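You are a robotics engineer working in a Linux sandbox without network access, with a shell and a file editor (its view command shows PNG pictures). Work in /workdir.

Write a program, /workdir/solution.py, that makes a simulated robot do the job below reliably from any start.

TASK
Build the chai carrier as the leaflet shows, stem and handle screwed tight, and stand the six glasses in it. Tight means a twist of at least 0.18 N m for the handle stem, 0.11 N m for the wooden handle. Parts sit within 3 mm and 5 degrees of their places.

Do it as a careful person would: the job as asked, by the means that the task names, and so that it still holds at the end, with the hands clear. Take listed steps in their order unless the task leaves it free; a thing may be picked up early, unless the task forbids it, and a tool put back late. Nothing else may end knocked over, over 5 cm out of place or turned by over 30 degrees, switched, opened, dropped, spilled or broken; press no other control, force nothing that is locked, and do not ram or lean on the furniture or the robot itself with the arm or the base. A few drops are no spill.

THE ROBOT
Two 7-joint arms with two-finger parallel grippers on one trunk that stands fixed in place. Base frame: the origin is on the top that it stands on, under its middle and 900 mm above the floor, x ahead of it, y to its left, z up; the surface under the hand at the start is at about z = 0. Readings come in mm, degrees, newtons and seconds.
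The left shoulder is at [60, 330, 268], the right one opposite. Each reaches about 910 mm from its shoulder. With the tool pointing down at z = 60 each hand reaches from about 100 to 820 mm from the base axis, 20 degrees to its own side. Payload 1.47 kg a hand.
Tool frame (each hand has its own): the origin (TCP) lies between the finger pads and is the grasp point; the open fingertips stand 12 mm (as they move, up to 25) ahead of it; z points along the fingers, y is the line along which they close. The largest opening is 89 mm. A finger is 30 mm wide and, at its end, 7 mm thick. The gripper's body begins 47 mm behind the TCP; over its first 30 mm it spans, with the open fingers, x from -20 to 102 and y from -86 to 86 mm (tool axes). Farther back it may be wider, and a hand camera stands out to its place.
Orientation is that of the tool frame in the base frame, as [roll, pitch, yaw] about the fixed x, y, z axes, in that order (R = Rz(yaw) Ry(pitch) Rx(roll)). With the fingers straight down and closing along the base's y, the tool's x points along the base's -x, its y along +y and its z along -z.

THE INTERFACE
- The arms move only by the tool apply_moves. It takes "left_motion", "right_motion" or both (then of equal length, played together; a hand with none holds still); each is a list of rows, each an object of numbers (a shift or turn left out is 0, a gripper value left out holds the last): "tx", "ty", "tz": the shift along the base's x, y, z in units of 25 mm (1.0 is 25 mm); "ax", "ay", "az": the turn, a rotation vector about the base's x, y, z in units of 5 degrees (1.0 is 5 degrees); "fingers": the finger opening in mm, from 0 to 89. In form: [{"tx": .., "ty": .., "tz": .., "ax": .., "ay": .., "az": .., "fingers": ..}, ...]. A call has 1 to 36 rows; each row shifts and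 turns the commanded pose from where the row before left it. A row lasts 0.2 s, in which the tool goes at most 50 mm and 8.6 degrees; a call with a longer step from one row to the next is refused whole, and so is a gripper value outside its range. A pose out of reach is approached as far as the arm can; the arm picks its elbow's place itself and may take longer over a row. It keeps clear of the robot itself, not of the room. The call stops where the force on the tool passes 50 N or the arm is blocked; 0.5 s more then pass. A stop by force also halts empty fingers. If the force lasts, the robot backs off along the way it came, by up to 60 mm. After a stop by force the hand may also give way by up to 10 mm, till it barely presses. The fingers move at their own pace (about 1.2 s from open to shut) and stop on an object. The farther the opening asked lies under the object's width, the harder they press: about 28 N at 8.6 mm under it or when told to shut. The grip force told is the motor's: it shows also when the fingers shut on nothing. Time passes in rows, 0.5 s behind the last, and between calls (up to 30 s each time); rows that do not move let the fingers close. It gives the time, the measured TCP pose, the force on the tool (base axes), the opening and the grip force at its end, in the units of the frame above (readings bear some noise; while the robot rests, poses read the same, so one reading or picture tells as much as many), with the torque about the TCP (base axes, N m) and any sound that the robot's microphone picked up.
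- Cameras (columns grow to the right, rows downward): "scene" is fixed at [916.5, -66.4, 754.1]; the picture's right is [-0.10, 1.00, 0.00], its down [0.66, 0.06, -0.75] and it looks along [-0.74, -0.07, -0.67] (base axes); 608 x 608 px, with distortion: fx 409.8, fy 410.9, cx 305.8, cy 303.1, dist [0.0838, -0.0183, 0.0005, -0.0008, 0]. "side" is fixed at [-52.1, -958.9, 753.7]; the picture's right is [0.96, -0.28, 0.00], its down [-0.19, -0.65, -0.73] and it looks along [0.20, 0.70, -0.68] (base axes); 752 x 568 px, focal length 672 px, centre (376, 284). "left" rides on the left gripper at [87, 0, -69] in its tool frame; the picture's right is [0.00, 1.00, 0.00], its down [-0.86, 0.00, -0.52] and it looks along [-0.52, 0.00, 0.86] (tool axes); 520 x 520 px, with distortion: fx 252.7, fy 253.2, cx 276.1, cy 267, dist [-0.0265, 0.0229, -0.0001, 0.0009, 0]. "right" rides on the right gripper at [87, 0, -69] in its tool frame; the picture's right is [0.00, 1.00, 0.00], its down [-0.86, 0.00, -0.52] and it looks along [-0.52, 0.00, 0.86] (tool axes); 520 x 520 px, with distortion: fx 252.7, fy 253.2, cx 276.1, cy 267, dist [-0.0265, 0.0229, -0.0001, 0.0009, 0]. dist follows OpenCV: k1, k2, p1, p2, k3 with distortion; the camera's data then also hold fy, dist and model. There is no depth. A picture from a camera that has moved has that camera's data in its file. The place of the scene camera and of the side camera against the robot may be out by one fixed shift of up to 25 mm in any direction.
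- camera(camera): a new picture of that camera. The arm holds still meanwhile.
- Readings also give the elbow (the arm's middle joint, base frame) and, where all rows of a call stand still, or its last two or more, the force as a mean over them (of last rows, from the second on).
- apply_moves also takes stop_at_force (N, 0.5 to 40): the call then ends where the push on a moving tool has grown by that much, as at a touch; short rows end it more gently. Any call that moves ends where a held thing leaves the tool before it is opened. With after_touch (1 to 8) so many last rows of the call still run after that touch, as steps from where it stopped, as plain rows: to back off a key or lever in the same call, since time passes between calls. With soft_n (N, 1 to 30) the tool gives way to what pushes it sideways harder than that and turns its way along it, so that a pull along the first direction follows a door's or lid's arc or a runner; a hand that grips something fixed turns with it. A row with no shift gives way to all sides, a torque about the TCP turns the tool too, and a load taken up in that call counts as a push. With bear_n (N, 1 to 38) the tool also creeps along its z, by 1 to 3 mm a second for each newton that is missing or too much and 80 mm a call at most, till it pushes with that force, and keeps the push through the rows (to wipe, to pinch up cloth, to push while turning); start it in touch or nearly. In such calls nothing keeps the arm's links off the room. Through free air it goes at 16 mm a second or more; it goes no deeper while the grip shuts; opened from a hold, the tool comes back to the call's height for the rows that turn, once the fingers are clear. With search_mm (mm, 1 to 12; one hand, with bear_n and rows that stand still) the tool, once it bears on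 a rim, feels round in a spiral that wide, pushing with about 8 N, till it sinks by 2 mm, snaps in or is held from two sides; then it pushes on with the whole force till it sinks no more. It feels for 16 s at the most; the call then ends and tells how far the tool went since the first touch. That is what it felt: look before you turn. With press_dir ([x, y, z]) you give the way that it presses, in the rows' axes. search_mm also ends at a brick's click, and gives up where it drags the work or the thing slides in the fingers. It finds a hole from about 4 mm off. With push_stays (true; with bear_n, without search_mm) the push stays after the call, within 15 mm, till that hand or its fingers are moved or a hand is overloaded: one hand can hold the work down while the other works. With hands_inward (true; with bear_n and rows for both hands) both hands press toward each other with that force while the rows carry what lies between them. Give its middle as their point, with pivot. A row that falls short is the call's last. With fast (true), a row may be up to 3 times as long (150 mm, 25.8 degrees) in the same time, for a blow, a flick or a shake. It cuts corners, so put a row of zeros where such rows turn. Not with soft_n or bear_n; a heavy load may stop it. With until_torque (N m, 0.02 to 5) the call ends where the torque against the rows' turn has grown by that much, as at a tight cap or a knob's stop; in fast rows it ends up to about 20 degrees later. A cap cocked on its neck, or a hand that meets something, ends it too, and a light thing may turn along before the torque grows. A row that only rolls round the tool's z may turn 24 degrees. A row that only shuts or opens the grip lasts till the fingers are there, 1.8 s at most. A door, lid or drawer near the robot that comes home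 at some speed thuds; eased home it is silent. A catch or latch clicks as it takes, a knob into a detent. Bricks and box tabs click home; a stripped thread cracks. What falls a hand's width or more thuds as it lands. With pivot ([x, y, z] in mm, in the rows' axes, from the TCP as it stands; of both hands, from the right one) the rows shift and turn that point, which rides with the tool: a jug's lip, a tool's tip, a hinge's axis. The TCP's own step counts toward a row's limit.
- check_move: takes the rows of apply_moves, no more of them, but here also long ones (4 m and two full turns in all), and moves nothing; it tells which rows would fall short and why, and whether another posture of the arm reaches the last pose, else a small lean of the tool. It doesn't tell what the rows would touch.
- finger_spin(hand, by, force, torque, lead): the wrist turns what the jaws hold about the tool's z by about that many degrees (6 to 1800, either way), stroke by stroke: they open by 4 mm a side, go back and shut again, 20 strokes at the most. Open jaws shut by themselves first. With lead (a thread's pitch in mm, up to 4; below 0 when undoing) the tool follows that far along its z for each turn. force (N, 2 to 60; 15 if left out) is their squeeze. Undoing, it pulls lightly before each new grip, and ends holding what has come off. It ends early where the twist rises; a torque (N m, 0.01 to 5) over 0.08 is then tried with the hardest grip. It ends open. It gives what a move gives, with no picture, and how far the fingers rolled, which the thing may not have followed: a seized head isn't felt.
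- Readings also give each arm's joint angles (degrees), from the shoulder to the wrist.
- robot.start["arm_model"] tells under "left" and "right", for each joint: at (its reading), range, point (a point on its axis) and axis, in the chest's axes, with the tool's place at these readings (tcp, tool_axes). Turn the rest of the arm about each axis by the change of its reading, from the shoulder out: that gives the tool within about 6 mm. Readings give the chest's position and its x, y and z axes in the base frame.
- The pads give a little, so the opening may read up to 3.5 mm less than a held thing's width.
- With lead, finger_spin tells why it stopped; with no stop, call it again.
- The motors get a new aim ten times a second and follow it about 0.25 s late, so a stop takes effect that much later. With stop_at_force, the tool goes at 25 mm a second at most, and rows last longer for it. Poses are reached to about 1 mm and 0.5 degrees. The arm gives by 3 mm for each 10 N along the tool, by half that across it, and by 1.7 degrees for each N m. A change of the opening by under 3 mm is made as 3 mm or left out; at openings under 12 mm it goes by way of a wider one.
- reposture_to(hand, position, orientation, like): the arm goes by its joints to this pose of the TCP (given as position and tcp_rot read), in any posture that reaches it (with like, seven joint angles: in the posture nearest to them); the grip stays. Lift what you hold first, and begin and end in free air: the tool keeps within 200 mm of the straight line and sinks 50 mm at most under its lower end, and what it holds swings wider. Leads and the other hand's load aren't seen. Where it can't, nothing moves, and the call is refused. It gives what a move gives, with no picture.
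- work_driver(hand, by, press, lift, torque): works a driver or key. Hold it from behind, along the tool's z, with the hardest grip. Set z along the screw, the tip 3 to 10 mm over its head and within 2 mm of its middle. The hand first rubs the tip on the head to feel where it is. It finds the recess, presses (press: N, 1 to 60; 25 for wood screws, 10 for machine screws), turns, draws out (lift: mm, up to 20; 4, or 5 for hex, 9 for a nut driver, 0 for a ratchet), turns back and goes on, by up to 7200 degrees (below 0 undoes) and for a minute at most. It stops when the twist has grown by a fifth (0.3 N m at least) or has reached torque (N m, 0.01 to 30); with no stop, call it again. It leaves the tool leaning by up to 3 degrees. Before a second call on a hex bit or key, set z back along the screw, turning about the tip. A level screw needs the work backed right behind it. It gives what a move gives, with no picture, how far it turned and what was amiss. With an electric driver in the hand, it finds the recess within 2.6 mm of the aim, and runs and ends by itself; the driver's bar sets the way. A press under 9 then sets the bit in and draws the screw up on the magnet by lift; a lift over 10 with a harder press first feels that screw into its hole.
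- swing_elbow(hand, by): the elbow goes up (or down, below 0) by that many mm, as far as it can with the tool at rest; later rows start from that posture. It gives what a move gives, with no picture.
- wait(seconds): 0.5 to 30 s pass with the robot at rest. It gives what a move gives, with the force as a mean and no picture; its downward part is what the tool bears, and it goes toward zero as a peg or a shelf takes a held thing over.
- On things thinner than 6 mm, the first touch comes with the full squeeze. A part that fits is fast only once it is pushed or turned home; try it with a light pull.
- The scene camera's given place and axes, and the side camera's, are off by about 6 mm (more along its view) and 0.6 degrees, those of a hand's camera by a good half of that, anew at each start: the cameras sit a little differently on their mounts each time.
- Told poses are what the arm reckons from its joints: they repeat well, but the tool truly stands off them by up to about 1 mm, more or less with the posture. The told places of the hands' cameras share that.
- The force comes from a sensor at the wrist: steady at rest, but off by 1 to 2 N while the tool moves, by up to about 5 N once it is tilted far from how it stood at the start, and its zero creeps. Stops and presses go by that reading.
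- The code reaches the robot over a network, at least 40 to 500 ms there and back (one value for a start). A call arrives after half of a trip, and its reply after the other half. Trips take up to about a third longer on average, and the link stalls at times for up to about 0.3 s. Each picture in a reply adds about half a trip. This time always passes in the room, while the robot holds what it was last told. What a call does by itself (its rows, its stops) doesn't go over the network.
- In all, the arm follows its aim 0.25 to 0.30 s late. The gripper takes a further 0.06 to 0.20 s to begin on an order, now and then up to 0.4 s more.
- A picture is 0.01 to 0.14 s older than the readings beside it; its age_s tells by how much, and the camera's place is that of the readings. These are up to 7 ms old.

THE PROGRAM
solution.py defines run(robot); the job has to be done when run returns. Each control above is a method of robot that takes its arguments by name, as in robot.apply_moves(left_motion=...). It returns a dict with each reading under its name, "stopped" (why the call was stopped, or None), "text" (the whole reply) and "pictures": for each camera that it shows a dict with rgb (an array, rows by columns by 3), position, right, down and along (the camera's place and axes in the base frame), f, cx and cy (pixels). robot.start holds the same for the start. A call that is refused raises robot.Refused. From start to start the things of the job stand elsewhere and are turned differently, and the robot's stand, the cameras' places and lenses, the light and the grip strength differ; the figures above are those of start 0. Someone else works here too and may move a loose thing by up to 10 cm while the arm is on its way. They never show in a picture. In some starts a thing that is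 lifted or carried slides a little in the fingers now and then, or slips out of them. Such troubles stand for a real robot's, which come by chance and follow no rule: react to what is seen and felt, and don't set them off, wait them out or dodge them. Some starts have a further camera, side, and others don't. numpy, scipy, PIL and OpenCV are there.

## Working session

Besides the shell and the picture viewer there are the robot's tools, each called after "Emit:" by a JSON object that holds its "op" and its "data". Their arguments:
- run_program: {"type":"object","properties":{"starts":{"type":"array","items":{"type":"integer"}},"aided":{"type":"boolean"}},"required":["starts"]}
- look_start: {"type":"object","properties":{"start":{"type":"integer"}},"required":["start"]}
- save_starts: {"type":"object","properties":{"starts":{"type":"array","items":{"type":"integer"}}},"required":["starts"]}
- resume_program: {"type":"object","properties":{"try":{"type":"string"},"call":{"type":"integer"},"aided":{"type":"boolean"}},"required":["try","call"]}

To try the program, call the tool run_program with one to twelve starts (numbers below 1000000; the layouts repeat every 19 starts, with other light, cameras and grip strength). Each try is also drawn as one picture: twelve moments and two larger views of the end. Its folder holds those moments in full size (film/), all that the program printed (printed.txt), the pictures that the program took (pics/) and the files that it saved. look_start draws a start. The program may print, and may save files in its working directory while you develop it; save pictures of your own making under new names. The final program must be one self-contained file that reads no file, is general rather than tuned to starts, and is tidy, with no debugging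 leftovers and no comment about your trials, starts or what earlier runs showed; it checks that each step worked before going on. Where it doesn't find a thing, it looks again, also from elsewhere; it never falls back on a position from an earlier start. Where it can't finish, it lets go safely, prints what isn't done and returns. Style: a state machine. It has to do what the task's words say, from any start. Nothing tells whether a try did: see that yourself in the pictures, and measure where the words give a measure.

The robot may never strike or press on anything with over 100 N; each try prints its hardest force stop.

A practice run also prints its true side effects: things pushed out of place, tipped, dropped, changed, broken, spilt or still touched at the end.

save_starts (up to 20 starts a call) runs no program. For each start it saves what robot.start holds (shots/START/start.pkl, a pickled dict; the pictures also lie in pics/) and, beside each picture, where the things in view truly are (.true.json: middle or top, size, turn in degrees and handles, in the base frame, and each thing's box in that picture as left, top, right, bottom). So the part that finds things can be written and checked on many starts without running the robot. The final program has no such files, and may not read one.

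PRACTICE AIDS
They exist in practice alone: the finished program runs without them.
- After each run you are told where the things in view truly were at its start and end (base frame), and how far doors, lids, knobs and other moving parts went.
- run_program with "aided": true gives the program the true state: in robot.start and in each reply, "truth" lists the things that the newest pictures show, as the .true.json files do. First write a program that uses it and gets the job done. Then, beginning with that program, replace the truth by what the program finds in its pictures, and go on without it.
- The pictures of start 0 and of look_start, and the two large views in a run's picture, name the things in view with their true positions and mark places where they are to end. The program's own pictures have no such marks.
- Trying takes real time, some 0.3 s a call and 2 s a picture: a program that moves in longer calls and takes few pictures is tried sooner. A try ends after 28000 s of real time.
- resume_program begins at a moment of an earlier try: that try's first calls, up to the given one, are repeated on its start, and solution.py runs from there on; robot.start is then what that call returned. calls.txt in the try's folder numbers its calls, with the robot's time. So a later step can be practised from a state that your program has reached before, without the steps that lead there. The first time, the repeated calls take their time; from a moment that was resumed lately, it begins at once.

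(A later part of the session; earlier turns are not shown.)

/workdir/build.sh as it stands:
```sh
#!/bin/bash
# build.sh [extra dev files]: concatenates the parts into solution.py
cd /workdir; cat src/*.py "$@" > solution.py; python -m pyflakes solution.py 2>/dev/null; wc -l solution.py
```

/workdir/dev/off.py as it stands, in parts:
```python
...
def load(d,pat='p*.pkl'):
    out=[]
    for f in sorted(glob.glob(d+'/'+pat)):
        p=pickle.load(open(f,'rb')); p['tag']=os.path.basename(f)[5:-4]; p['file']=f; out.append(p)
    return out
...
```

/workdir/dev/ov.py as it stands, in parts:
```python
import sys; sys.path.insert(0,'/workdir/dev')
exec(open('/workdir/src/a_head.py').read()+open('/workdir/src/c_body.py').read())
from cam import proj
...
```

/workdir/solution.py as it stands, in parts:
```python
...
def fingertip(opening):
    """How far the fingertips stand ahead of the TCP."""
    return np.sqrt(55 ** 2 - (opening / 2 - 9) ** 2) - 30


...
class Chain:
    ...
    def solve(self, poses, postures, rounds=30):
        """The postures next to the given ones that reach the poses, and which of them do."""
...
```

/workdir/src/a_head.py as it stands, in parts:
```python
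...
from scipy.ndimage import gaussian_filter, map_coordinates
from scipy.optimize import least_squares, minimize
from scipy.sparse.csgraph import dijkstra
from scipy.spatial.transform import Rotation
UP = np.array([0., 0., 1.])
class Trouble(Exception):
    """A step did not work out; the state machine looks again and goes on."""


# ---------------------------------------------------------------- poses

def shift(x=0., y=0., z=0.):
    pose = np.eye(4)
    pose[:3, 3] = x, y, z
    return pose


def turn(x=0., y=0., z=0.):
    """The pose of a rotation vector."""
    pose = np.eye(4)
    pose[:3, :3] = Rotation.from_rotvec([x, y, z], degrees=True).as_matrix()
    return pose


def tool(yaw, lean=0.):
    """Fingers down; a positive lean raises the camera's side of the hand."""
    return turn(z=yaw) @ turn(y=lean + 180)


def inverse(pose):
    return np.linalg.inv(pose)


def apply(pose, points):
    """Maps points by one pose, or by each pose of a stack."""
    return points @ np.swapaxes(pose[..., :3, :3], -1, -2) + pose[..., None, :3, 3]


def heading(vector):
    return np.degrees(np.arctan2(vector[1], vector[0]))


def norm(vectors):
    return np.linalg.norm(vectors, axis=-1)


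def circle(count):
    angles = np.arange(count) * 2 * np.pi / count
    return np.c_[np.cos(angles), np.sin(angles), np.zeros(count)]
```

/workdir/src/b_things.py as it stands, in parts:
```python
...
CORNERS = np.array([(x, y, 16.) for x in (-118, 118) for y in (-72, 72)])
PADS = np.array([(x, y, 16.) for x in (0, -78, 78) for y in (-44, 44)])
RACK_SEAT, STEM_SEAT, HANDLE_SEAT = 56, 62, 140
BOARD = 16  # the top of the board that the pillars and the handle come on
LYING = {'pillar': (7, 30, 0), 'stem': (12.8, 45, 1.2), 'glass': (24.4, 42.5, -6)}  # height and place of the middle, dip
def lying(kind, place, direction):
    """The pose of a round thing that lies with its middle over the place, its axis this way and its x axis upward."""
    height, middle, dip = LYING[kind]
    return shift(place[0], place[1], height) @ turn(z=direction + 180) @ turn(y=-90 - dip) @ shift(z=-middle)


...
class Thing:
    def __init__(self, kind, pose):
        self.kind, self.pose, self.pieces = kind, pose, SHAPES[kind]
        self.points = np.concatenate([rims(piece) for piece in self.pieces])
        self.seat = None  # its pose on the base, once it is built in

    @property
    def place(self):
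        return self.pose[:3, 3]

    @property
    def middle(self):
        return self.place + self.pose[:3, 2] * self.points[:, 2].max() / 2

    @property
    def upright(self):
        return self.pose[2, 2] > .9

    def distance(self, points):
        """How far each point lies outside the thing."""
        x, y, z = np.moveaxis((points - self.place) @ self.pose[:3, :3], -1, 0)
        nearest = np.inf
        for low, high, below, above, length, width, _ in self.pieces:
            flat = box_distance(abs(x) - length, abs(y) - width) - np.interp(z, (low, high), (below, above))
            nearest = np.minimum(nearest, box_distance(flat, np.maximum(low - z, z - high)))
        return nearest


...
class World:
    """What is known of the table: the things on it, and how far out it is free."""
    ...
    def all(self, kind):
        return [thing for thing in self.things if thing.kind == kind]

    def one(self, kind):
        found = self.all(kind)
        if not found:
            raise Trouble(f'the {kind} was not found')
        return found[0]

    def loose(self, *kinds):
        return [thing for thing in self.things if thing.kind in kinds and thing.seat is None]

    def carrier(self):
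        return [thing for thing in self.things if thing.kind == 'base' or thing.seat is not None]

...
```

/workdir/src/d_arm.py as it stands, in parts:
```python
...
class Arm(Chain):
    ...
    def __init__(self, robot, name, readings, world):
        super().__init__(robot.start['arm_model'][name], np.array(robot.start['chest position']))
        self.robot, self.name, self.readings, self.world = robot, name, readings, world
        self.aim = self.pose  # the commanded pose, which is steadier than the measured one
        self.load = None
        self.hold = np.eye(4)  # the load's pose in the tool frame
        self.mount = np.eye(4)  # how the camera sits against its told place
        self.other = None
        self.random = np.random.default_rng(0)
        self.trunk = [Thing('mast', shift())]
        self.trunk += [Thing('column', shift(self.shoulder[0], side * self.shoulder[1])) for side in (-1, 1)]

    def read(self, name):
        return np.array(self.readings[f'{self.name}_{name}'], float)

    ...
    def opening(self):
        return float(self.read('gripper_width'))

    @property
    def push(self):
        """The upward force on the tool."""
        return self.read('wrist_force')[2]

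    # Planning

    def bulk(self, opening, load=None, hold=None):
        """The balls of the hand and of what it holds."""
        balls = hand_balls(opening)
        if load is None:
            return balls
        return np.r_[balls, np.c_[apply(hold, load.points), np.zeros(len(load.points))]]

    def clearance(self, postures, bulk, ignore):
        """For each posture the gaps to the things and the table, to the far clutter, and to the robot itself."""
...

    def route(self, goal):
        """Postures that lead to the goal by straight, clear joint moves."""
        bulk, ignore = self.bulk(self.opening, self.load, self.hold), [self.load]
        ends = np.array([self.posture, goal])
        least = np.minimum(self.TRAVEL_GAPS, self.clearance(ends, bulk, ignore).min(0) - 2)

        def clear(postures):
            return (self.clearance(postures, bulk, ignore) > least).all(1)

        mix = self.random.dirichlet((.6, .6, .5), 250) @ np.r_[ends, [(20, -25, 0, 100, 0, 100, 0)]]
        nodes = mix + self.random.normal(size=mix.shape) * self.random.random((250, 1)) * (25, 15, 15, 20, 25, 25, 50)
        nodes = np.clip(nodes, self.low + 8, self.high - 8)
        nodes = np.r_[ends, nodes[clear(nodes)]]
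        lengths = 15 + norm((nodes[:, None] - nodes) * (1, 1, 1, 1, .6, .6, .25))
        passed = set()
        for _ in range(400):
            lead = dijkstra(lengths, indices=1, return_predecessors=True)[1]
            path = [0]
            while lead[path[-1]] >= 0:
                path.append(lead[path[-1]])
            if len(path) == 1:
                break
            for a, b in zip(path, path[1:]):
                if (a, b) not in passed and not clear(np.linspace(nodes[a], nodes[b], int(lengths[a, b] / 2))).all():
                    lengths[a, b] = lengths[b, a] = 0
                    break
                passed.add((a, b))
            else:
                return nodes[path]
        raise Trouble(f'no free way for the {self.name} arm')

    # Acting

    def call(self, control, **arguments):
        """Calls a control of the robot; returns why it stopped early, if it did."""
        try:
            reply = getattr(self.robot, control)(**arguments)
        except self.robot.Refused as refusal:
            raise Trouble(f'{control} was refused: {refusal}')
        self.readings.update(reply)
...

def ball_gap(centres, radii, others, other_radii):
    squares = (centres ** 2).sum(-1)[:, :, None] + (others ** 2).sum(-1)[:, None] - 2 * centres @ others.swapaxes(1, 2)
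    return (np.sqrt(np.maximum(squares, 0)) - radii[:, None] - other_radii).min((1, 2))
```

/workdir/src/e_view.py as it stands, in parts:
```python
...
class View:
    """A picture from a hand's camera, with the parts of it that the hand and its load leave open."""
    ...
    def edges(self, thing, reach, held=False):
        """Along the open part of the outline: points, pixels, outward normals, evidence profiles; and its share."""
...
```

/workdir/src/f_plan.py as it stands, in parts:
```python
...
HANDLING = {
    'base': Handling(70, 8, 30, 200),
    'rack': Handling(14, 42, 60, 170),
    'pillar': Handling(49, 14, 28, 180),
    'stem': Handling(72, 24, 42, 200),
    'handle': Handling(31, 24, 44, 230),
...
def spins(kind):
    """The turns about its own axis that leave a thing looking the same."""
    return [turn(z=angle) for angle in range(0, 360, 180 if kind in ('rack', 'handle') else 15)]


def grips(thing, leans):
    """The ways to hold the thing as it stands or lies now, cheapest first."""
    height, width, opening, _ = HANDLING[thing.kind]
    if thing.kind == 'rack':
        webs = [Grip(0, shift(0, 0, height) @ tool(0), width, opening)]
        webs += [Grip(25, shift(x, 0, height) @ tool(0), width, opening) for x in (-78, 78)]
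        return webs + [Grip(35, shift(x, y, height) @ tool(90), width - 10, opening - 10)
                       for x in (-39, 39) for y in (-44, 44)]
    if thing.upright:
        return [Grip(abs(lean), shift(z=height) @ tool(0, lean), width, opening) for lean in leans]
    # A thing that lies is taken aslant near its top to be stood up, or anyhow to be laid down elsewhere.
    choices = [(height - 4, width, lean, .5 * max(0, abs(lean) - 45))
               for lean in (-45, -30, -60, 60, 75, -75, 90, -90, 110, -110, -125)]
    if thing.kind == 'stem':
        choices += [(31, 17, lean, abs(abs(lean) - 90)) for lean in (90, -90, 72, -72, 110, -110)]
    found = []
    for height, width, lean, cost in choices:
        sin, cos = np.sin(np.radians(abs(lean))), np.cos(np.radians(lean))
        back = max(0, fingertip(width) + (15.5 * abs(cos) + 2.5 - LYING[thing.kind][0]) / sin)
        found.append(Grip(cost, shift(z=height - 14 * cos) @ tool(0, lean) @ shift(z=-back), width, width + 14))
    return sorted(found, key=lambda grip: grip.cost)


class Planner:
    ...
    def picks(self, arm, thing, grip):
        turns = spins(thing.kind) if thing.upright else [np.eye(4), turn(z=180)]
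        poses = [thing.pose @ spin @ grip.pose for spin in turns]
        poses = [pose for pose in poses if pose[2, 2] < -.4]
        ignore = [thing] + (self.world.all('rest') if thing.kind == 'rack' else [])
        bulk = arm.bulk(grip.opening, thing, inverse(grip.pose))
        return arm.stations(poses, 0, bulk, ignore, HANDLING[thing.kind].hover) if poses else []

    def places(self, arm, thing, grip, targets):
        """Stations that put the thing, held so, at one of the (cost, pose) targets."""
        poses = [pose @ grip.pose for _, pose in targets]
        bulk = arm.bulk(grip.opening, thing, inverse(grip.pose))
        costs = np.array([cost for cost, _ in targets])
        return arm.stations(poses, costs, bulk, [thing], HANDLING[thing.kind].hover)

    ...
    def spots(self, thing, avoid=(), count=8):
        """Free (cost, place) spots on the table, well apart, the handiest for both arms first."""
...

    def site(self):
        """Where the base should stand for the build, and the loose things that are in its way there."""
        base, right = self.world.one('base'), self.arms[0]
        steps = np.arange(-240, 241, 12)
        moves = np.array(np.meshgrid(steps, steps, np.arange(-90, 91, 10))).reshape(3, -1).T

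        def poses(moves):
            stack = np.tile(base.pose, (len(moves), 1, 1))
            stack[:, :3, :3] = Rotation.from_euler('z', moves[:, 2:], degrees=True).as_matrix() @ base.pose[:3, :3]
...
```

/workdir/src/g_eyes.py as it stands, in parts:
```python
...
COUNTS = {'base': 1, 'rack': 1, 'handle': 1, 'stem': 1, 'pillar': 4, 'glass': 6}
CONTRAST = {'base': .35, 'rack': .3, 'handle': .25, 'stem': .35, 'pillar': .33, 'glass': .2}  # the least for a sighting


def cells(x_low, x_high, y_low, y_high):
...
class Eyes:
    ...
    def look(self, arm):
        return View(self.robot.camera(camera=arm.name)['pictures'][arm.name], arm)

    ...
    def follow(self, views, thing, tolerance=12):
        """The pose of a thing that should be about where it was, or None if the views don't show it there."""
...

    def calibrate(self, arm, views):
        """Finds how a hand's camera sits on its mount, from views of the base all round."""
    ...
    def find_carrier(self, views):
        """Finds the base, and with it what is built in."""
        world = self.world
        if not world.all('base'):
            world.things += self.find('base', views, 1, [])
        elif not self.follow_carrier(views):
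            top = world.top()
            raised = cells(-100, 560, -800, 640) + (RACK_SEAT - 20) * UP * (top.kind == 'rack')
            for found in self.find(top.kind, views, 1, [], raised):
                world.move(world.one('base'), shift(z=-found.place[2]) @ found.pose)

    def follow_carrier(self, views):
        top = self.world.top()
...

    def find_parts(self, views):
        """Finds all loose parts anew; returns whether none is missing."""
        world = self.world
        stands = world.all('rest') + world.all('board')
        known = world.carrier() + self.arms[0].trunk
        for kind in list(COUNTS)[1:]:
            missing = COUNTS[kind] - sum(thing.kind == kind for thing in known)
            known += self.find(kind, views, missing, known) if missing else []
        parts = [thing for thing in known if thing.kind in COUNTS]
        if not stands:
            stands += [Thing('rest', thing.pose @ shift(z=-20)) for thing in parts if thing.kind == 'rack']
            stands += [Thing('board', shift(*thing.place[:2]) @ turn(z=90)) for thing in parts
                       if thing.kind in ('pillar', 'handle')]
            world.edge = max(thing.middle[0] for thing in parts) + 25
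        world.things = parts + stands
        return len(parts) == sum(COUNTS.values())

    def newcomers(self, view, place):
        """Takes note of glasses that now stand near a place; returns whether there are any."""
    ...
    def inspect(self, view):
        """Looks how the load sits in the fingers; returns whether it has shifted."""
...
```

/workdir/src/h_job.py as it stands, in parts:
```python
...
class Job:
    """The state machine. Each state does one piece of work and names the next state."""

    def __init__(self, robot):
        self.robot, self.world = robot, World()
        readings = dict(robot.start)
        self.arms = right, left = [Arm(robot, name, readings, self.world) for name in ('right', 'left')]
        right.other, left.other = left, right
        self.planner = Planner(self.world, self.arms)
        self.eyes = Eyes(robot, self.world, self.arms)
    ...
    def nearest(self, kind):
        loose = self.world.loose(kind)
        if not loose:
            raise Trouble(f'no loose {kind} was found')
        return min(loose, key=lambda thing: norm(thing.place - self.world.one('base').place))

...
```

```bash
cd /workdir && python - <<'EOF'
p='/workdir/src/d_arm.py'; s=open(p).read()
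a=s.index('    # Acting'); b=s.index('def ball_gap')
s=s[:a]+'''    def roll_room(self, sense):
        """How far the tool can roll from here: clockwise from above, or against it for a negative sense."""
        posture, bulk = self.posture[None], self.bulk(44)
        for angle in range(0, 360, 15):
            after, good = self.solve((self.aim @ turn(z=sense * (angle + 15)))[None], posture, 4)
            room, _, body = self.clearance(after, bulk, self.world.carrier())[0]
            if not good[0] or abs(after - posture).max() > 30 or min(room, body) < 10:
                return angle
            posture = after
        return 360

    # Acting

    def call(self, control, **arguments):
        """Calls a control of the robot; returns why it stopped early, if it did."""
        try:
            reply = getattr(self.robot, control)(**arguments)
        except self.robot.Refused as refusal:
            raise Refusal(f'{control} was refused: {refusal}')
        self.readings.update(reply)
        return reply['stopped']

    def travel(self, goal, pose=None):
        """Goes through free air to a posture, by another way if the robot refuses one."""
        if abs(goal - self.posture).max() < 1 and pose is None:
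            return
        for refusals in range(5):
            path = self.route(goal, detour=refusals > 0)
            steps = np.concatenate([np.linspace(a, b, 2 + int(abs(b - a)[:6].max() / 70))[1:]
                                    for a, b in zip(path, path[1:])])
            poses = self.poses(steps)
            if pose is not None:
                poses[-1] = pose
            try:
                for posture, aim in zip(steps, poses):
                    self.reposture(posture, aim)
                return
            except Refusal:
                continue
        raise Refusal(f'the robot refuses every way for the {self.name} arm')

    def reposture(self, posture, pose):
        angles = Rotation.from_matrix(pose[:3, :3]).as_euler('xyz', degrees=True)
        stopped = self.call('reposture_to', hand=self.name, position=pose[:3, 3].tolist(),
                            orientation=angles.tolist(), like=posture.tolist())
        self.aim = self.pose if stopped else pose
        if stopped:
            raise Trouble(stopped)

    def rows(self, steps, pace, twist):
        """Rows through the steps, which are poses or finger openings, at so many mm and degrees a row."""
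        rows, last = [], self.aim
        for step in steps:
            if np.isscalar(step):
                rows.append({'fingers': float(step)})
                continue
            spin = Rotation.from_matrix(step[:3, :3] @ last[:3, :3].T).as_rotvec(degrees=True)
            way = (step - last)[:3, 3]
            count = 1 + int(max(norm(way) / pace, norm(spin) / twist) - .01)
            values = np.r_[way / 25, spin / 5] / count
            rows += [dict(zip(('tx', 'ty', 'tz', 'ax', 'ay', 'az'), values.tolist()))] * count
            last = step
        return rows, last

    def reaches(self, pose):
        reply = self.robot.check_move(**{f'{self.name}_motion': self.rows([pose], 30, 8)[0]})
        return 'fall short' not in reply['text']

    def glide(self, *steps, pace=30, twist=8, **options):
        """Moves the tool along straight lines; returns why it stopped early, if it did."""
        rows, goal = self.rows(steps, pace, twist)
        for first in range(0, len(rows), 36):
            stopped = self.call('apply_moves', **{f'{self.name}_motion': rows[first:first + 36]}, **options)
            if stopped:
                break
        astray = norm((self.pose - goal)[:3, 3]) > 6
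        self.aim = self.pose if stopped or options or astray else goal
        return stopped or ('the arm fell short' if astray else None)

    def move(self, *steps, **options):
        stopped = self.glide(*steps, **options)
        if stopped:
            raise Trouble(stopped)

    def raised(self, height):
        """The commanded pose, brought to a height."""
        return shift(z=height - self.aim[2, 3]) @ self.aim


def rolled(pose, angle, lead=0.):
    """Poses that roll a tool clockwise from above, sinking by the lead for each full turn."""
    return [pose @ turn(z=part) @ shift(z=lead * part / 360) for part in np.linspace(0, angle, 4)[1:]]


'''+s[b:]
s=s.replace('def route(self, goal):','def route(self, goal, detour):').replace('''        passed = set()
''','''        lengths[:2, :2] *= not detour
        passed = set()
''').replace("raise Trouble(f'no free way for","raise Refusal(f'no free way for")
s=s.replace('''    @property
    def push(self):''','''    @property
    def torque(self):
        return self.read('torque')

    @property
    def push(self):''')
s=s.replace('''        self.load = None
''','''        self.load = self.grip = None
''')
open(p,'w').write(s)
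p='/workdir/src/a_head.py'; s=open(p).read()
s=s.replace('''looks again and goes on."""
''','''looks again and goes on."""


class Refusal(Trouble):
    """A move could not be begun."""
''').replace('from scipy.optimize import least_squares, minimize\n','')
open(p,'w').write(s)
p='/workdir/src/b_things.py'; s=open(p).read()
s=s.replace('''        self.seat = None  # its pose on the base, once it is built in
''','''        self.seat = None  # its pose on the base, once it is built in
        self.turned, self.tight = 0., False  # for the parts that are screwed on
''')
s=s.replace('''    def carrier(self):''','''    def built(self, kind):
        return [thing for thing in self.all(kind) if thing.seat is not None]

    def open_seats(self, kind):
        """The poses on the base where a part of this kind is still wanted."""
        return [shift(*place) for place in SEATS[kind]
                if all(norm(place - thing.seat[:3, 3]) > 20 for thing in self.built(kind))]

    def due(self):
        """The kind of part that the leaflet asks for next, if any."""
        for kind in SEATS:
            if self.open_seats(kind) or kind in TWISTS and not self.one(kind).tight:
                return kind
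        return None

    def carrier(self):''')
s=s.replace('''RACK_SEAT, STEM_SEAT, HANDLE_SEAT = 56, 62, 140
''','''# Where the feet of the parts belong on the base, in the leaflet's order.
SEATS = {'pillar': CORNERS - 10 * UP, 'rack': [56 * UP], 'stem': [62 * UP], 'glass': PADS, 'handle': [140 * UP]}
TWISTS = {'stem': .18, 'handle': .11}  # N m that count as tight
''')
open(p,'w').write(s)
p='/workdir/src/f_plan.py'; s=open(p).read()
s=s.replace('''    if thing.kind == 'rack':
        webs''','''    if thing.kind == 'rack':
        height = max(height, fingertip(width) + 2 - thing.place[2])
        webs''')
s=s.replace('''    def places(self, arm, thing, grip, targets):
        """Stations that put the thing, held so, at one of the (cost, pose) targets."""
        poses = [pose @ grip.pose for _, pose in targets]
        bulk = arm.bulk(grip.opening, thing, inverse(grip.pose))
''','''    def places(self, arm, thing, grip, targets):
        """Stations that put the thing, held so, at one of the (cost, pose) targets."""
        poses = [pose @ grip.pose for _, pose in targets]
        bulk = arm.bulk(grip.opening, thing, inverse(grip.pose))
''')
s=s.replace("ignore = [thing] + (self.world.all('rest') if thing.kind == 'rack' else [])","ignore = [thing] + {'rack': self.world.all('rest'), 'handle': self.world.built('stem')}.get(thing.kind, [])")
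open(p,'w').write(s)
p='/workdir/src/g_eyes.py'; s=open(p).read()
s=s.replace("(RACK_SEAT - 20) * UP * (top.kind == 'rack')","(top.place[2] - 20) * UP * (top.kind == 'rack')")
s=s.replace('''    def find_parts(self, views):
        """Finds all loose parts anew; returns whether none is missing."""
        world = self.world
''','''    def find_built(self, views):
        """Takes note of parts that have come to rest in the seats now due."""
        world, kind = self.world, self.world.due()
        base = world.one('base')
        for seat in world.open_seats(kind) if kind else []:
            for angle in range(0, 180, 12 if kind == 'handle' else 180):
                trial = Thing(kind, base.pose @ shift(z=5 * (kind in TWISTS)) @ seat @ turn(z=angle))
                if self.shows(views, trial):
                    trial.seat = inverse(base.pose) @ trial.pose
                    world.things.append(trial)
                    break

    def shows(self, views, thing):
        """Whether the views show a thing right at its pose."""
        views = [view for view in views if view.edges(thing, 0)[4] > .5]
        if not views:
            return False
        if thing.kind == 'rack':
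            pose, score, _ = fit(thing, views, spread=(5, 5, 8, 3, 3, 2))
        else:
            pose, score, _ = fit(thing, views, (4, 2, 2), (5, 5, 0, 0, 0, 8))
        miss = norm(apply(pose, thing.points) - apply(thing.pose, thing.points)).max()
        return score > SEATED_CONTRAST[thing.kind] and miss < (3 if thing.kind == 'pillar' else 6)

    def find_parts(self, views):
        """Finds all loose parts anew; returns whether none is missing."""
        world = self.world
        self.find_built(views)
''')
s=s.replace('''  # the least for a sighting
''','''  # the least for a sighting
SEATED_CONTRAST = {**CONTRAST, 'glass': .1}
''')
open(p,'w').write(s)
EOF
cat > src/h_hands.py <<'EOF'
# ---------------------------------------------------------------- handling the things

PITCH = 1.25  # of both threads
ROUND_ABOUT = [shift(*place) for place in 1.2 * np.r_[[(0, 0, 0)], circle(6), 2 * circle(12)]]
TURNED_ABOUT = [turn(z=angle) for angle in (0, .4, -.4, .8, -.8)] + ROUND_ABOUT[1:7]


class Hands:
    """Picking, placing, inserting and screwing, each checked by sight or by feel."""

    def __init__(self, world, eyes, planner):
        self.world, self.eyes, self.planner = world, eyes, planner

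    def hover(self, arm, stations):
        """Brings the hand over the first of the stations that the arm can go down to."""
        arm.other.travel(arm.other.PARK)
        for station in stations[:6]:
            try:
                arm.travel(station.posture, station.hover)
            except Refusal:
                continue
            if arm.reaches(station.pose):
                return station
        raise Trouble(f'the {arm.name} hand cannot get there')

    def grasp(self, thing, plan):
        arm, grip = plan.arm, plan.grip
        station = self.hover(arm, plan.picks)
        on_thing = inverse(thing.pose) @ station.pose
        view = self.eyes.look(arm)
        seen = self.eyes.follow([view], thing)
        if seen is None:
            raise Trouble(f'the {thing.kind} is not where it was')
        self.world.move(thing, seen)
        if self.eyes.newcomers(view, thing.place):
            raise Trouble(f'a glass has been moved next to the {thing.kind}')
        pose = seen @ on_thing
        arm.move(grip.opening, shift(z=station.hover[2, 3] - pose[2, 3]) @ pose, shift(z=42) @ pose)
        arm.move(pose, pace=5, stop_at_force=7)
        x, _, z = (inverse(arm.pose) @ pose)[:3, 3]
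        arm.move(0 if grip.width < 20 else grip.width - 10)
        if abs(arm.opening - grip.width) > 5:
            raise Trouble(f'the fingers have no proper grip on the {thing.kind}')
        arm.load, arm.grip, arm.hold = thing, grip, shift(x, 0, z) @ inverse(grip.pose)

    def pick(self, thing, plan):
        arm = plan.arm
        self.grasp(thing, plan)
        thing.seat = None
        arm.move(shift(z=20) @ arm.aim, pace=6)
        arm.move(arm.raised(HANDLING[thing.kind].hover))

    def carry(self, arm, targets, onto=None):
        """Brings the load over the best of the (cost, pose) targets, on the table or on a thing; returns that pose."""
        for _ in range(4):
            frame = onto.pose if onto else np.eye(4)
            stations = self.planner.places(arm, arm.load, arm.grip._replace(pose=inverse(arm.hold)),
                                           [(cost, frame @ pose) for cost, pose in targets])
            target = self.hover(arm, stations).pose @ arm.hold
            if not arm.holds():
                raise Trouble(f'the {arm.load.kind} has left the fingers')
            view = self.eyes.look(arm)
            if onto and arm.load.kind != 'rack' and not self.eyes.follow_carrier([view]):
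                raise Trouble('the carrier is not where it was')
            if not self.eyes.inspect(view) and not self.eyes.newcomers(view, target[:3, 3]):
                return inverse(frame) @ target
        raise Trouble(f'the {arm.load.kind} keeps shifting')

    def release(self, arm, pose, seat=None):
        thing = arm.load
        arm.load, thing.seat = None, seat
        self.world.move(thing, pose)
        arm.move(arm.grip.opening, shift(z=24) @ arm.aim, pace=8)
        arm.move(arm.raised(HANDLING[thing.kind].hover))

    def lower(self, arm, pose):
        """Lowers the load till it touches; returns how far it then is above the pose."""
        down = pose @ inverse(arm.hold)
        arm.move(shift(z=arm.aim[2, 3] - down[2, 3]) @ down, shift(z=48) @ down)
        arm.glide(shift(z=8) @ down, pace=5, stop_at_force=3) or arm.glide(shift(z=-6) @ down, pace=2, stop_at_force=3)
        if not arm.holds():
            raise Trouble(f'the {arm.load.kind} has left the fingers')
        return (arm.pose - down)[2, 3]

    def set_down(self, arm, pose, seat=None):
        if self.lower(arm, pose) > 24:
            raise Trouble(f'the {arm.load.kind} met something on its way down')
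        self.release(arm, pose, seat)

    def insert(self, arm, pose, depth, offsets=ROUND_ABOUT):
        """Enters the load where it goes in so far above its pose, feeling round about; returns the pose as felt."""
        for _ in range(3):
            def at(offset, height):
                return shift(z=depth + height) @ pose @ offset @ inverse(arm.hold)

            height = arm.aim[2, 3] - at(offsets[0], 0)[2, 3]
            arm.move(at(offsets[0], height), at(offsets[0], np.clip(height, 4, 26)))
            if height < 6 or not arm.glide(at(offsets[0], 4), pace=5, stop_at_force=3):
                push, torque = arm.push, arm.torque
                for count, offset in enumerate(offsets):
                    arm.move(at(offset, 2.5), at(offset, -3), pace=1.5)
                    if arm.push - push < 3 and norm(arm.torque - torque) < .15:
                        return pose @ offset
                    arm.move(shift(z=5.5) @ arm.aim)
                    if count in (0, 6) and self.eyes.inspect(self.eyes.look(arm)):
                        break
                else:
                    break
            arm.move(shift(z=26) @ arm.aim, pace=8)
            if not arm.holds():
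                break
            self.eyes.inspect(self.eyes.look(arm))
        raise Trouble(f'the {arm.load.kind} does not go in')

    def push_home(self, arm, pose, seat=None):
        arm.move(shift(z=-.8) @ pose @ inverse(arm.hold), pace=3)
        self.release(arm, pose, seat)

    def put_back(self, arm):
        """Puts the load down where it came from, or else on a free spot."""
        thing = arm.load
        arm.move(arm.raised(max(arm.aim[2, 3], HANDLING[thing.kind].hover)), pace=10)
        targets = [(0, thing.pose @ spin) for spin in (spins(thing.kind) if thing.upright else [np.eye(4), turn(z=180)])]
        if thing.kind not in ('base', 'rack'):
            targets += self.planner.standing_spots(thing, extra=200)
        pose = self.carry(arm, targets)
        if thing.kind == 'pillar' and thing.upright and norm(pose[:3, 3] - thing.place) < 1:
            self.push_home(arm, self.insert(arm, pose, 10))
        else:
            self.set_down(arm, pose)

    def set_aside(self, thing, avoid=()):
        """Moves a thing to a handier spot, or else the glass that is most in its way."""
        neighbours = sorted(self.world.loose('glass'), key=lambda glass: norm(glass.middle - thing.middle))
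        for candidate in [thing] * (thing.kind != 'rack') + [glass for glass in neighbours if glass is not thing][:2]:
            plan, targets = self.planner.relay(candidate, list(avoid) + [thing] * (candidate is not thing))
            if plan:
                self.pick(candidate, plan)
                self.set_down(plan.arm, self.carry(plan.arm, targets))
                return
        raise Trouble(f'no grip moves the {thing.kind}')

    def slide_base(self, pose):
        """Takes the base by its stud and moves it just above the table."""
        base = self.world.one('base')
        plan = self.planner.plan(base, [(0, pose @ spin) for spin in spins('base')], leans=(0,))
        if plan:
            arm, move = plan.arm, pose @ inverse(base.pose)
            self.grasp(base, plan)
            try:
                arm.move(shift(z=6) @ arm.aim, pace=3)
                arm.move(move @ arm.aim, pace=10)
                arm.glide(shift(z=-9) @ arm.aim, pace=2, stop_at_force=5)
            finally:
                self.release(arm, pose)

    def screw(self, arm):
        """Turns the part in the fingers down its thread, stroke by stroke, till the twist says that it is tight."""
        part, base = arm.load, self.world.one('base')
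        bar, wanted = part.kind == 'handle', 1.4 * TWISTS[part.kind]
        axis, free, resumed = arm.aim[:2, 3], arm.torque[2], part.turned != 0

        def centred():
            return shift(*axis, arm.aim[2, 3]) @ tool(heading(-arm.aim[:, 0]))

        def roll(angle, twist, **options):
            before = arm.pose
            stopped = arm.glide(*rolled(arm.aim, angle, PITCH), twist=twist, **options)
            angle = (heading(before[:, 0]) - heading(arm.pose[:, 0]) + 30) % 360 - 30
            part.turned += angle
            part.seat = part.seat @ turn(z=-angle)
            part.pose = base.pose @ part.seat
            return stopped

        for _ in range(24):
            stroke = min(arm.roll_room(1) - 30, 180 if bar else 270)
            brisk = part.turned + stroke < 3 * 360 and not resumed
            if stroke > 0 and roll(stroke, 20 if brisk else 8, until_torque=.52 * wanted + .02 * bar):
                for _ in range(10):
                    roll(3, 1)
                    if arm.torque[2] - free > wanted:
                        part.tight = True
                        return
            top = shift(z=32 * bar) @ centred()
            back = rolled(top, -180 if bar else -min(arm.roll_room(-1), 285))
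            arm.move(arm.grip.opening, centred(), top, *back, shift(z=-32 * bar) @ back[-1], twist=23)
            free = arm.torque[2]
            arm.move(arm.grip.width - 10)
            if not arm.holds():
                raise Trouble(f'the fingers have lost the {part.kind}')
        raise Trouble(f'the {part.kind} does not get tight')


EOF
cat > src/i_job.py <<'EOF'
# ---------------------------------------------------------------- the job

class Job:
    """The state machine. Each state does one piece of work and names the next state."""

    MOST_TROUBLES = 14
    MOST_STEPS = 90

    def __init__(self, robot):
        self.world, readings = World(), dict(robot.start)
        self.arms = right, left = [Arm(robot, name, readings, self.world) for name in ('right', 'left')]
        right.other, left.other = left, right
        self.eyes = Eyes(robot, self.world, self.arms)
        self.planner = Planner(self.world, self.arms)
        self.hands = Hands(self.world, self.eyes, self.planner)
        self.troubles = []

    def run(self):
        state = self.survey
        for _ in range(self.MOST_STEPS):
            try:
                state = state()
            except Trouble as trouble:
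                self.troubles.append(str(trouble))
                state = self.recover
            if state is None:
                return
            if len(self.troubles) > self.MOST_TROUBLES:
                break
        self.give_up()

    # Helpers

    def next_step(self):
        kind = self.world.due()
        if kind in TWISTS and self.world.built(kind):
            return self.screw_tight
        return {'pillar': self.fit_pillar, 'rack': self.fit_rack, 'stem': self.start_thread, 'glass': self.stand_glass,
                'handle': self.start_thread, None: self.verify}[kind]

    def view_from(self, arm, choices):
        """A view from the cheapest of the (cost, pose) choices that the arm reaches, as a list of one or none."""
        costs, poses = zip(*choices)
        stations = arm.stations(poses, np.array(costs), arm.bulk(89), [], 0)
        return [self.eyes.look(arm)] if stations and self.hands.hover(arm, stations) else []

    def sweep(self, arm, x):
        """Views of the arm's side of the table from high up."""
        return [view for y in ((380, 170, -40) if arm.shoulder[1] > 0 else (-540, -330, -110))
                for view in self.view_from(arm, [(cost, shift(x, y, 380) @ tool(yaw, lean)) for cost, yaw, lean in
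                                                 ((0, 0, 15), (5, 20, 15), (5, -20, 15), (10, 180, 22))])]

    def circle_base(self, arm):
        """Three views of the base with the hand turned all round."""
        x, y, _ = self.world.one('base').place
        stations = arm.stations([shift(np.clip(x, 250, 330), y, 240) @ tool(yaw) for yaw in range(0, 360, 15)], 0,
                                arm.bulk(89), [], 0)
        self.hands.hover(arm, sorted(stations, key=lambda station: station.cost + .3 * abs(
            station.posture[6] - 120 * np.sign(arm.shoulder[1]))))
        views, step = [self.eyes.look(arm)], min(arm.roll_room(1) / 2, 120)
        for _ in range(2):
            arm.move(*rolled(arm.aim, step), twist=23)
            views.append(self.eyes.look(arm))
        return views

    def fetch(self, kind, seats, **choices):
        """Brings a loose part over one of the seats: the arm and that seat, or None if it had to make room first."""
        base = self.world.one('base')
        parts = sorted(self.world.loose(kind), key=lambda part: (not part.upright, norm(part.place - base.place)))
        if not parts:
            raise Trouble(f'no loose {kind} was found')
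        targets = [(0, seat @ spin) for seat in seats for spin in spins(kind)]
        for part in parts:
            if part.upright or kind == 'pillar':
                plan = self.planner.plan(part, [(cost, base.pose @ pose) for cost, pose in targets], **choices)
                if plan:
                    self.hands.pick(part, plan)
                    return plan.arm, self.hands.carry(plan.arm, targets, base)
        self.hands.set_aside(parts[0])
        return None

    def confirm(self, arm, part):
        """Looks at a part that has just been let go in its seat."""
        views = [self.eyes.look(arm)]
        if not (self.eyes.follow_carrier(views) and self.eyes.shows(views, part)):
            part.seat = None
            raise Trouble(f'the {part.kind} does not show in its seat')

    # States

    def survey(self):
        """Looks the table over with both hands, again from elsewhere if something is missing."""
        views = []
        for x in 330, 230:
            for arm in self.arms[::-1]:
                views += self.sweep(arm, x)
                self.eyes.find_carrier(views)
                if arm not in self.eyes.calibrated and self.world.all('base'):
                    views += self.circle_base(arm)
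                    self.eyes.calibrate(arm, views)
            if len(self.eyes.calibrated) == 2 and self.eyes.find_parts(views):
                break
        return self.next_step() if self.world.built('pillar') else self.clear_site

    def clear_site(self):
        """Sees to it that all corners of the base are in reach."""
        pose, in_way = self.planner.site()
        if in_way:
            self.hands.set_aside(in_way[0], [Thing('base', pose)])
            return self.clear_site
        if not np.allclose(pose, self.world.one('base').pose, atol=.01):
            self.hands.slide_base(pose)
        return self.next_step()

    def fit_pillar(self):
        brought = self.fetch('pillar', self.world.open_seats('pillar'))
        if brought:
            arm, seat = brought
            pillar = arm.load
            self.hands.push_home(arm, self.hands.insert(arm, self.world.one('base').pose @ seat, 10), seat)
            self.confirm(arm, pillar)
        return self.next_step()

    def fit_rack(self):
        brought = self.fetch('rack', self.world.open_seats('rack'))
        if brought:
            arm, seat = brought
            rack = arm.load
            over_stud = self.hands.insert(arm, self.world.one('base').pose @ seat, 22)
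            self.hands.push_home(arm, self.hands.insert(arm, over_stud, 10, TURNED_ABOUT), seat)
            self.confirm(arm, rack)
        return self.next_step()

    def start_thread(self):
        """Sets the stem or the handle on its stud."""
        kind = self.world.due()
        brought = self.fetch(kind, self.world.open_seats(kind), leans=(0,))
        if brought:
            arm, seat = brought
            pose = self.hands.insert(arm, self.world.one('base').pose @ seat, 16 if kind == 'stem' else 12)
            arm.glide(pose @ inverse(arm.hold), pace=1, stop_at_force=4)
            arm.load.seat = seat
            self.world.move(arm.load, pose)
            if norm(arm.hold[:2, 2]) > .03 or norm(arm.hold[:2, 3]) > 2.5:
                self.hands.release(arm, shift(z=5) @ pose, seat)
        return self.next_step()

    def screw_tight(self):
        part = self.world.one(self.world.due())
        arm = next((arm for arm in self.arms if arm.load is part), None)
        if arm is None:
            plan = self.planner.plan(part, [(0, part.pose @ spin) for spin in spins(part.kind)], leans=(0,))
            if not plan:
                raise Trouble(f'no grip turns the {part.kind}')
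            self.hands.grasp(part, plan)
            arm = plan.arm
        try:
            self.hands.screw(arm)
        finally:
            self.hands.release(arm, part.pose, part.seat)
        return self.next_step()

    def stand_glass(self):
        seats = self.world.open_seats('glass')
        middle = [seat for seat in seats if seat[0, 3] == 0]
        brought = self.fetch('glass', middle or seats)
        if brought:
            arm, seat = brought
            glass = arm.load
            self.hands.set_down(arm, self.world.one('base').pose @ seat, seat)
            self.confirm(arm, glass)
        return self.next_step()

    def verify(self):
        """Takes the hands away from the finished carrier."""
        for arm in self.arms:
            arm.travel(arm.PARK)
        print('The chai carrier is built and the six glasses stand in it.')

    def recover(self):
        """Frees and raises the hands after a trouble."""
        for arm in self.arms:
            if arm.load and arm.holds() and arm.load.seat is None:
                self.hands.put_back(arm)
            arm.load = None
            if arm.aim[2, 3] < 200:
                arm.move(min(arm.opening + 10, 89), shift(z=24) @ arm.aim, pace=8)
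                arm.move(arm.raised(240))
        return self.survey

    def give_up(self):
        """Lets go of what the hands hold, on whatever is below, and tells what is left."""
        for arm in self.arms:
            try:
                if arm.load:
                    arm.glide(arm.raised(10), pace=5, stop_at_force=4)
                    arm.glide(arm.grip.opening)
                    arm.load = None
                arm.glide(arm.raised(max(arm.aim[2, 3], 250)), pace=15)
            except Trouble as trouble:
                self.troubles.append(str(trouble))
        left = [f'{kind} ({len(self.world.open_seats(kind))})' for kind in SEATS if self.world.open_seats(kind)]
        left += [f'tightening the {kind}' for kind in TWISTS if not any(part.tight for part in self.world.built(kind))]
        print('Not done:', ', '.join(left) or 'parking the arms')
        print('Last troubles:', '; '.join(self.troubles[-3:]))


def run(robot):
    Job(robot).run()
EOF
git init -q 2>/dev/null; mv src/h_job.py dev/old_job.py
python - <<'EOF'
p='/workdir/src/f_plan.py'; s=open(p).read()
s=s.replace('''    def site(self):''','''    def standing_spots(self, thing, avoid=(), extra=0):
        return [(cost + extra, shift(*place) @ turn(z=angle))
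                for cost, place in self.spots(thing, avoid) for angle in range(0, 360, 30)]

    def relay(self, thing, avoid):
        """A plan and its targets to move a thing: upright if one grip does that, else lying so that the next does."""
        targets = self.standing_spots(thing, avoid)
        plan = thing.kind != 'pillar' and self.plan(thing, targets)
        if thing.upright or plan and plan.cost < 110:
            return plan, targets
        grip = grips(thing, ())[0]
        laid = [(cost, lying(thing.kind, place, direction) @ turn(z=180))
                for cost, place in self.spots(thing, avoid) for direction in range(0, 360, 30)]
        laid = [(station.cost, station.pose @ inverse(grip.pose) @ spin) for arm in self.arms
                for station in self.places(arm, thing, grip, laid)[:15] for spin in (np.eye(4), turn(z=180))]
        relay = laid and self.plan(thing, laid)
        return (relay, laid) if relay else (plan, targets)

    def site(self):''')
open(p,'w').write(s)
p='/workdir/src/d_arm.py'; s=open(p).read()
s=s.replace('''    # Planning
''','''    def holds(self):
        """Whether the fingers are still on the load."""
        return abs(self.opening - self.grip.width) < 5

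    # Planning
''')
open(p,'w').write(s)
EOF
cat > dev/x_log.py <<'EOF'
# ---- development logging (never in the final file)
import pickle, time, traceback
np.set_printoptions(precision=1,suppress=True,linewidth=200)
KINDS={'carrier base':'base','glass rack':'rack','brass pillar':'pillar','chai glass':'glass','handle stem':'stem','wooden handle':'handle'}
LOG=open('log.txt','w',buffering=1); J=[None]; N=[0]; TRUTH=[[]]; SEEN={}; T0=time.time()
def log(*a): print('%6.1f'%J[0].arms[0].readings['clock'],*a,file=LOG)
def desc(x):
    if isinstance(x,Thing): return f'{x.kind}{x.middle.round(0)}'
    if isinstance(x,Arm): return x.name
    if isinstance(x,Plan): return f'plan({x.cost:.0f},{x.arm.name},g{x.grip.cost:.0f})'
    if isinstance(x,np.ndarray) and x.shape==(4,4): return f'{x[:3,3]}'
    if isinstance(x,(str,int,float,bool,np.floating,np.bool_)) or x is None: return str(round(x,1) if isinstance(x,float) else x)
    return ''
def trace(cls,name,after=None,before=True):
    f=getattr(cls,name)
    def g(s,*a,**k):
        if before: log(name,*[desc(x) for x in a])
        try: r=f(s,*a,**k)
        except Trouble as t:
            if not getattr(t,'told',0): t.told=1; log('TROUBLE in',name,':',t)
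            raise
        if after: after(s,r,*a)
        return r
    setattr(cls,name,g)
for n in 'survey clear_site fit_pillar fit_rack start_thread screw_tight stand_glass verify recover give_up'.split(): trace(Job,n)
for n in 'put_back set_aside slide_base'.split(): trace(Hands,n)
def true_of(kind,c):
    ts=[t for t in TRUTH[0] if KINDS[t['name']]==kind]
    return min(ts,key=lambda t:norm(t['centre']-c)) if ts else None
def cmp(thing,pose=None):
    th=Thing(thing.kind,thing.pose if pose is None else pose); t=true_of(th.kind,th.middle)
    return '' if not t else f"true-est {t['centre']-th.middle} yaw {t['yaw']} est {heading(th.pose[:,0]):.1f} tilt {t['tilt']}"
trace(Hands,'grasp',lambda s,r,thing,plan: log('  grasped w',plan.arm.opening,'hold',plan.arm.hold[:3,3],'F',plan.arm.read('wrist_force'),'q',plan.arm.posture))
trace(Hands,'insert',lambda s,r,arm,pose,*a: log('  inserted off',(r-pose)[:2,3],'F',arm.read('wrist_force'),'T',arm.readings[arm.name+'_torque']),False)
trace(Hands,'lower',lambda s,r,arm,pose: log('  lowered %.1f'%r,(arm.pose@arm.hold-pose)[:2,3],'F',arm.read('wrist_force')),False)
trace(Eyes,'follow',lambda s,r,views,thing,*a: log('  follow',desc(thing),'LOST' if r is None else ('moved %s '%(r-thing.pose)[:2,3]+cmp(thing,r)),'score %.2f seen %.2f'%LAST[0][1:]),False)
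trace(Eyes,'shows',lambda s,r,views,thing: (r or len(views)==1) and log('  shows',desc(thing),r,'score %.2f'%LAST[0].score,(LAST[0].pose-thing.pose)[:3,3],cmp(thing)),False)
def _insp(s,r,view):
    a=view.arm; th=Thing(a.load.kind,a.pose@a.hold); t=true_of(th.kind,th.middle)
    d=None if not t else (t['centre']-th.middle)@a.pose[:3,:3]
    log('  inspect','SHIFTED' if r else '',a.hold[:3,3],'w',a.opening,'true-est(tool)',d,'tilt',t and t['tilt'],'MISSED' if t and norm(d)>3.5 else '')
trace(Eyes,'inspect',_insp,False)
trace(Eyes,'newcomers',lambda s,r,*a: r and log('  NEWCOMER',desc(s.world.things[-1]),cmp(s.world.things[-1])),False)
trace(Eyes,'find_parts',lambda s,r,*a: log('  parts',r,*[desc(t)+'*'*(t.seat is not None)+'_'*(not t.upright) for t in s.world.things if t.kind in COUNTS]),False)
LAST=[Sighting(np.eye(4),0,0)]; _fit=fit
def fit(*a,**k): LAST[0]=_fit(*a,**k); return LAST[0]
def _look(s,arm):
    r=s.robot.camera(camera=arm.name); d=dict(r['pictures'][arm.name]); TRUTH[0]=[t for t in r.get('truth') or [] if t['name'] in KINDS]
    tag=[f.name for f in traceback.extract_stack() if f.name in('sweep','circle_base','grasp','carry','insert','confirm','verify')][-1]
    d.update(truth=r.get('truth'),tool=arm.pose,w=arm.opening,arm=arm.name,load=arm.load and arm.load.kind,hold=arm.hold,mount=arm.mount,
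             world=[(t.kind,t.pose,t.seat) for t in s.world.things],clock=arm.readings['clock'])
    pickle.dump(d,open(f'p{N[0]:03d}_{tag}.pkl','wb'))
    if tag not in('sweep','circle_base'): log('  picture',N[0],tag)
    N[0]+=1; return View(r['pictures'][arm.name],arm)
Eyes.look=_look
_call=Arm.call; CALLS=open('moves.txt','w',buffering=1)
def _c(s,control,**k):
    try: r=_call(s,control,**k)
    except Refusal as t: log('  REFUSED',t,s.name,s.posture,'->',np.array(k.get('like',[])),'other',s.other.posture); raise
    R=s.readings; snd=[l for l in R['text'].split('\n') if 'sound' in l or 'heard' in l]
    print('%6.1f'%R['clock'],control,s.name,len(k.get(s.name+'_motion',[])),{x:k[x] for x in k if x in('stop_at_force','until_torque')},s.pose[:3,3],'w',s.opening,'F',s.read('wrist_force'),'T',R[s.name+'_torque'],'q',s.posture,(r or '')[:70],snd or '',file=CALLS)
    if snd or r and not(set(k)&{'stop_at_force','until_torque'}) or r and 'left the' in r: log('  EVENT',control,r,snd,s.pose[:3,3])
    return r
Arm.call=_c
_screw=Hands.screw
def _s(s,arm):
    p=arm.load; y=heading(p.seat[:,0])
    try: _screw(s,arm)
    finally: log('  screwed',p.kind,'turned %.0f'%p.turned,'yaw %.0f -> %.0f'%(y,heading(p.seat[:,0])),'T',arm.readings[arm.name+'_torque'],'z',arm.pose[2,3])
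Hands.screw=_s
def run(robot):
    j=J[0]=Job(robot)
    try: j.run()
    finally: log('END troubles',len(j.troubles),'real %.0f cpu %.0f'%(time.time()-T0,time.process_time())); print('troubles',len(j.troubles))
EOF
./build.sh dev/x_log.py; python -c "import ast;ast.parse(open('/workdir/solution.py').read())"; rm -rf .git
```

```text
1571 solution.py
```

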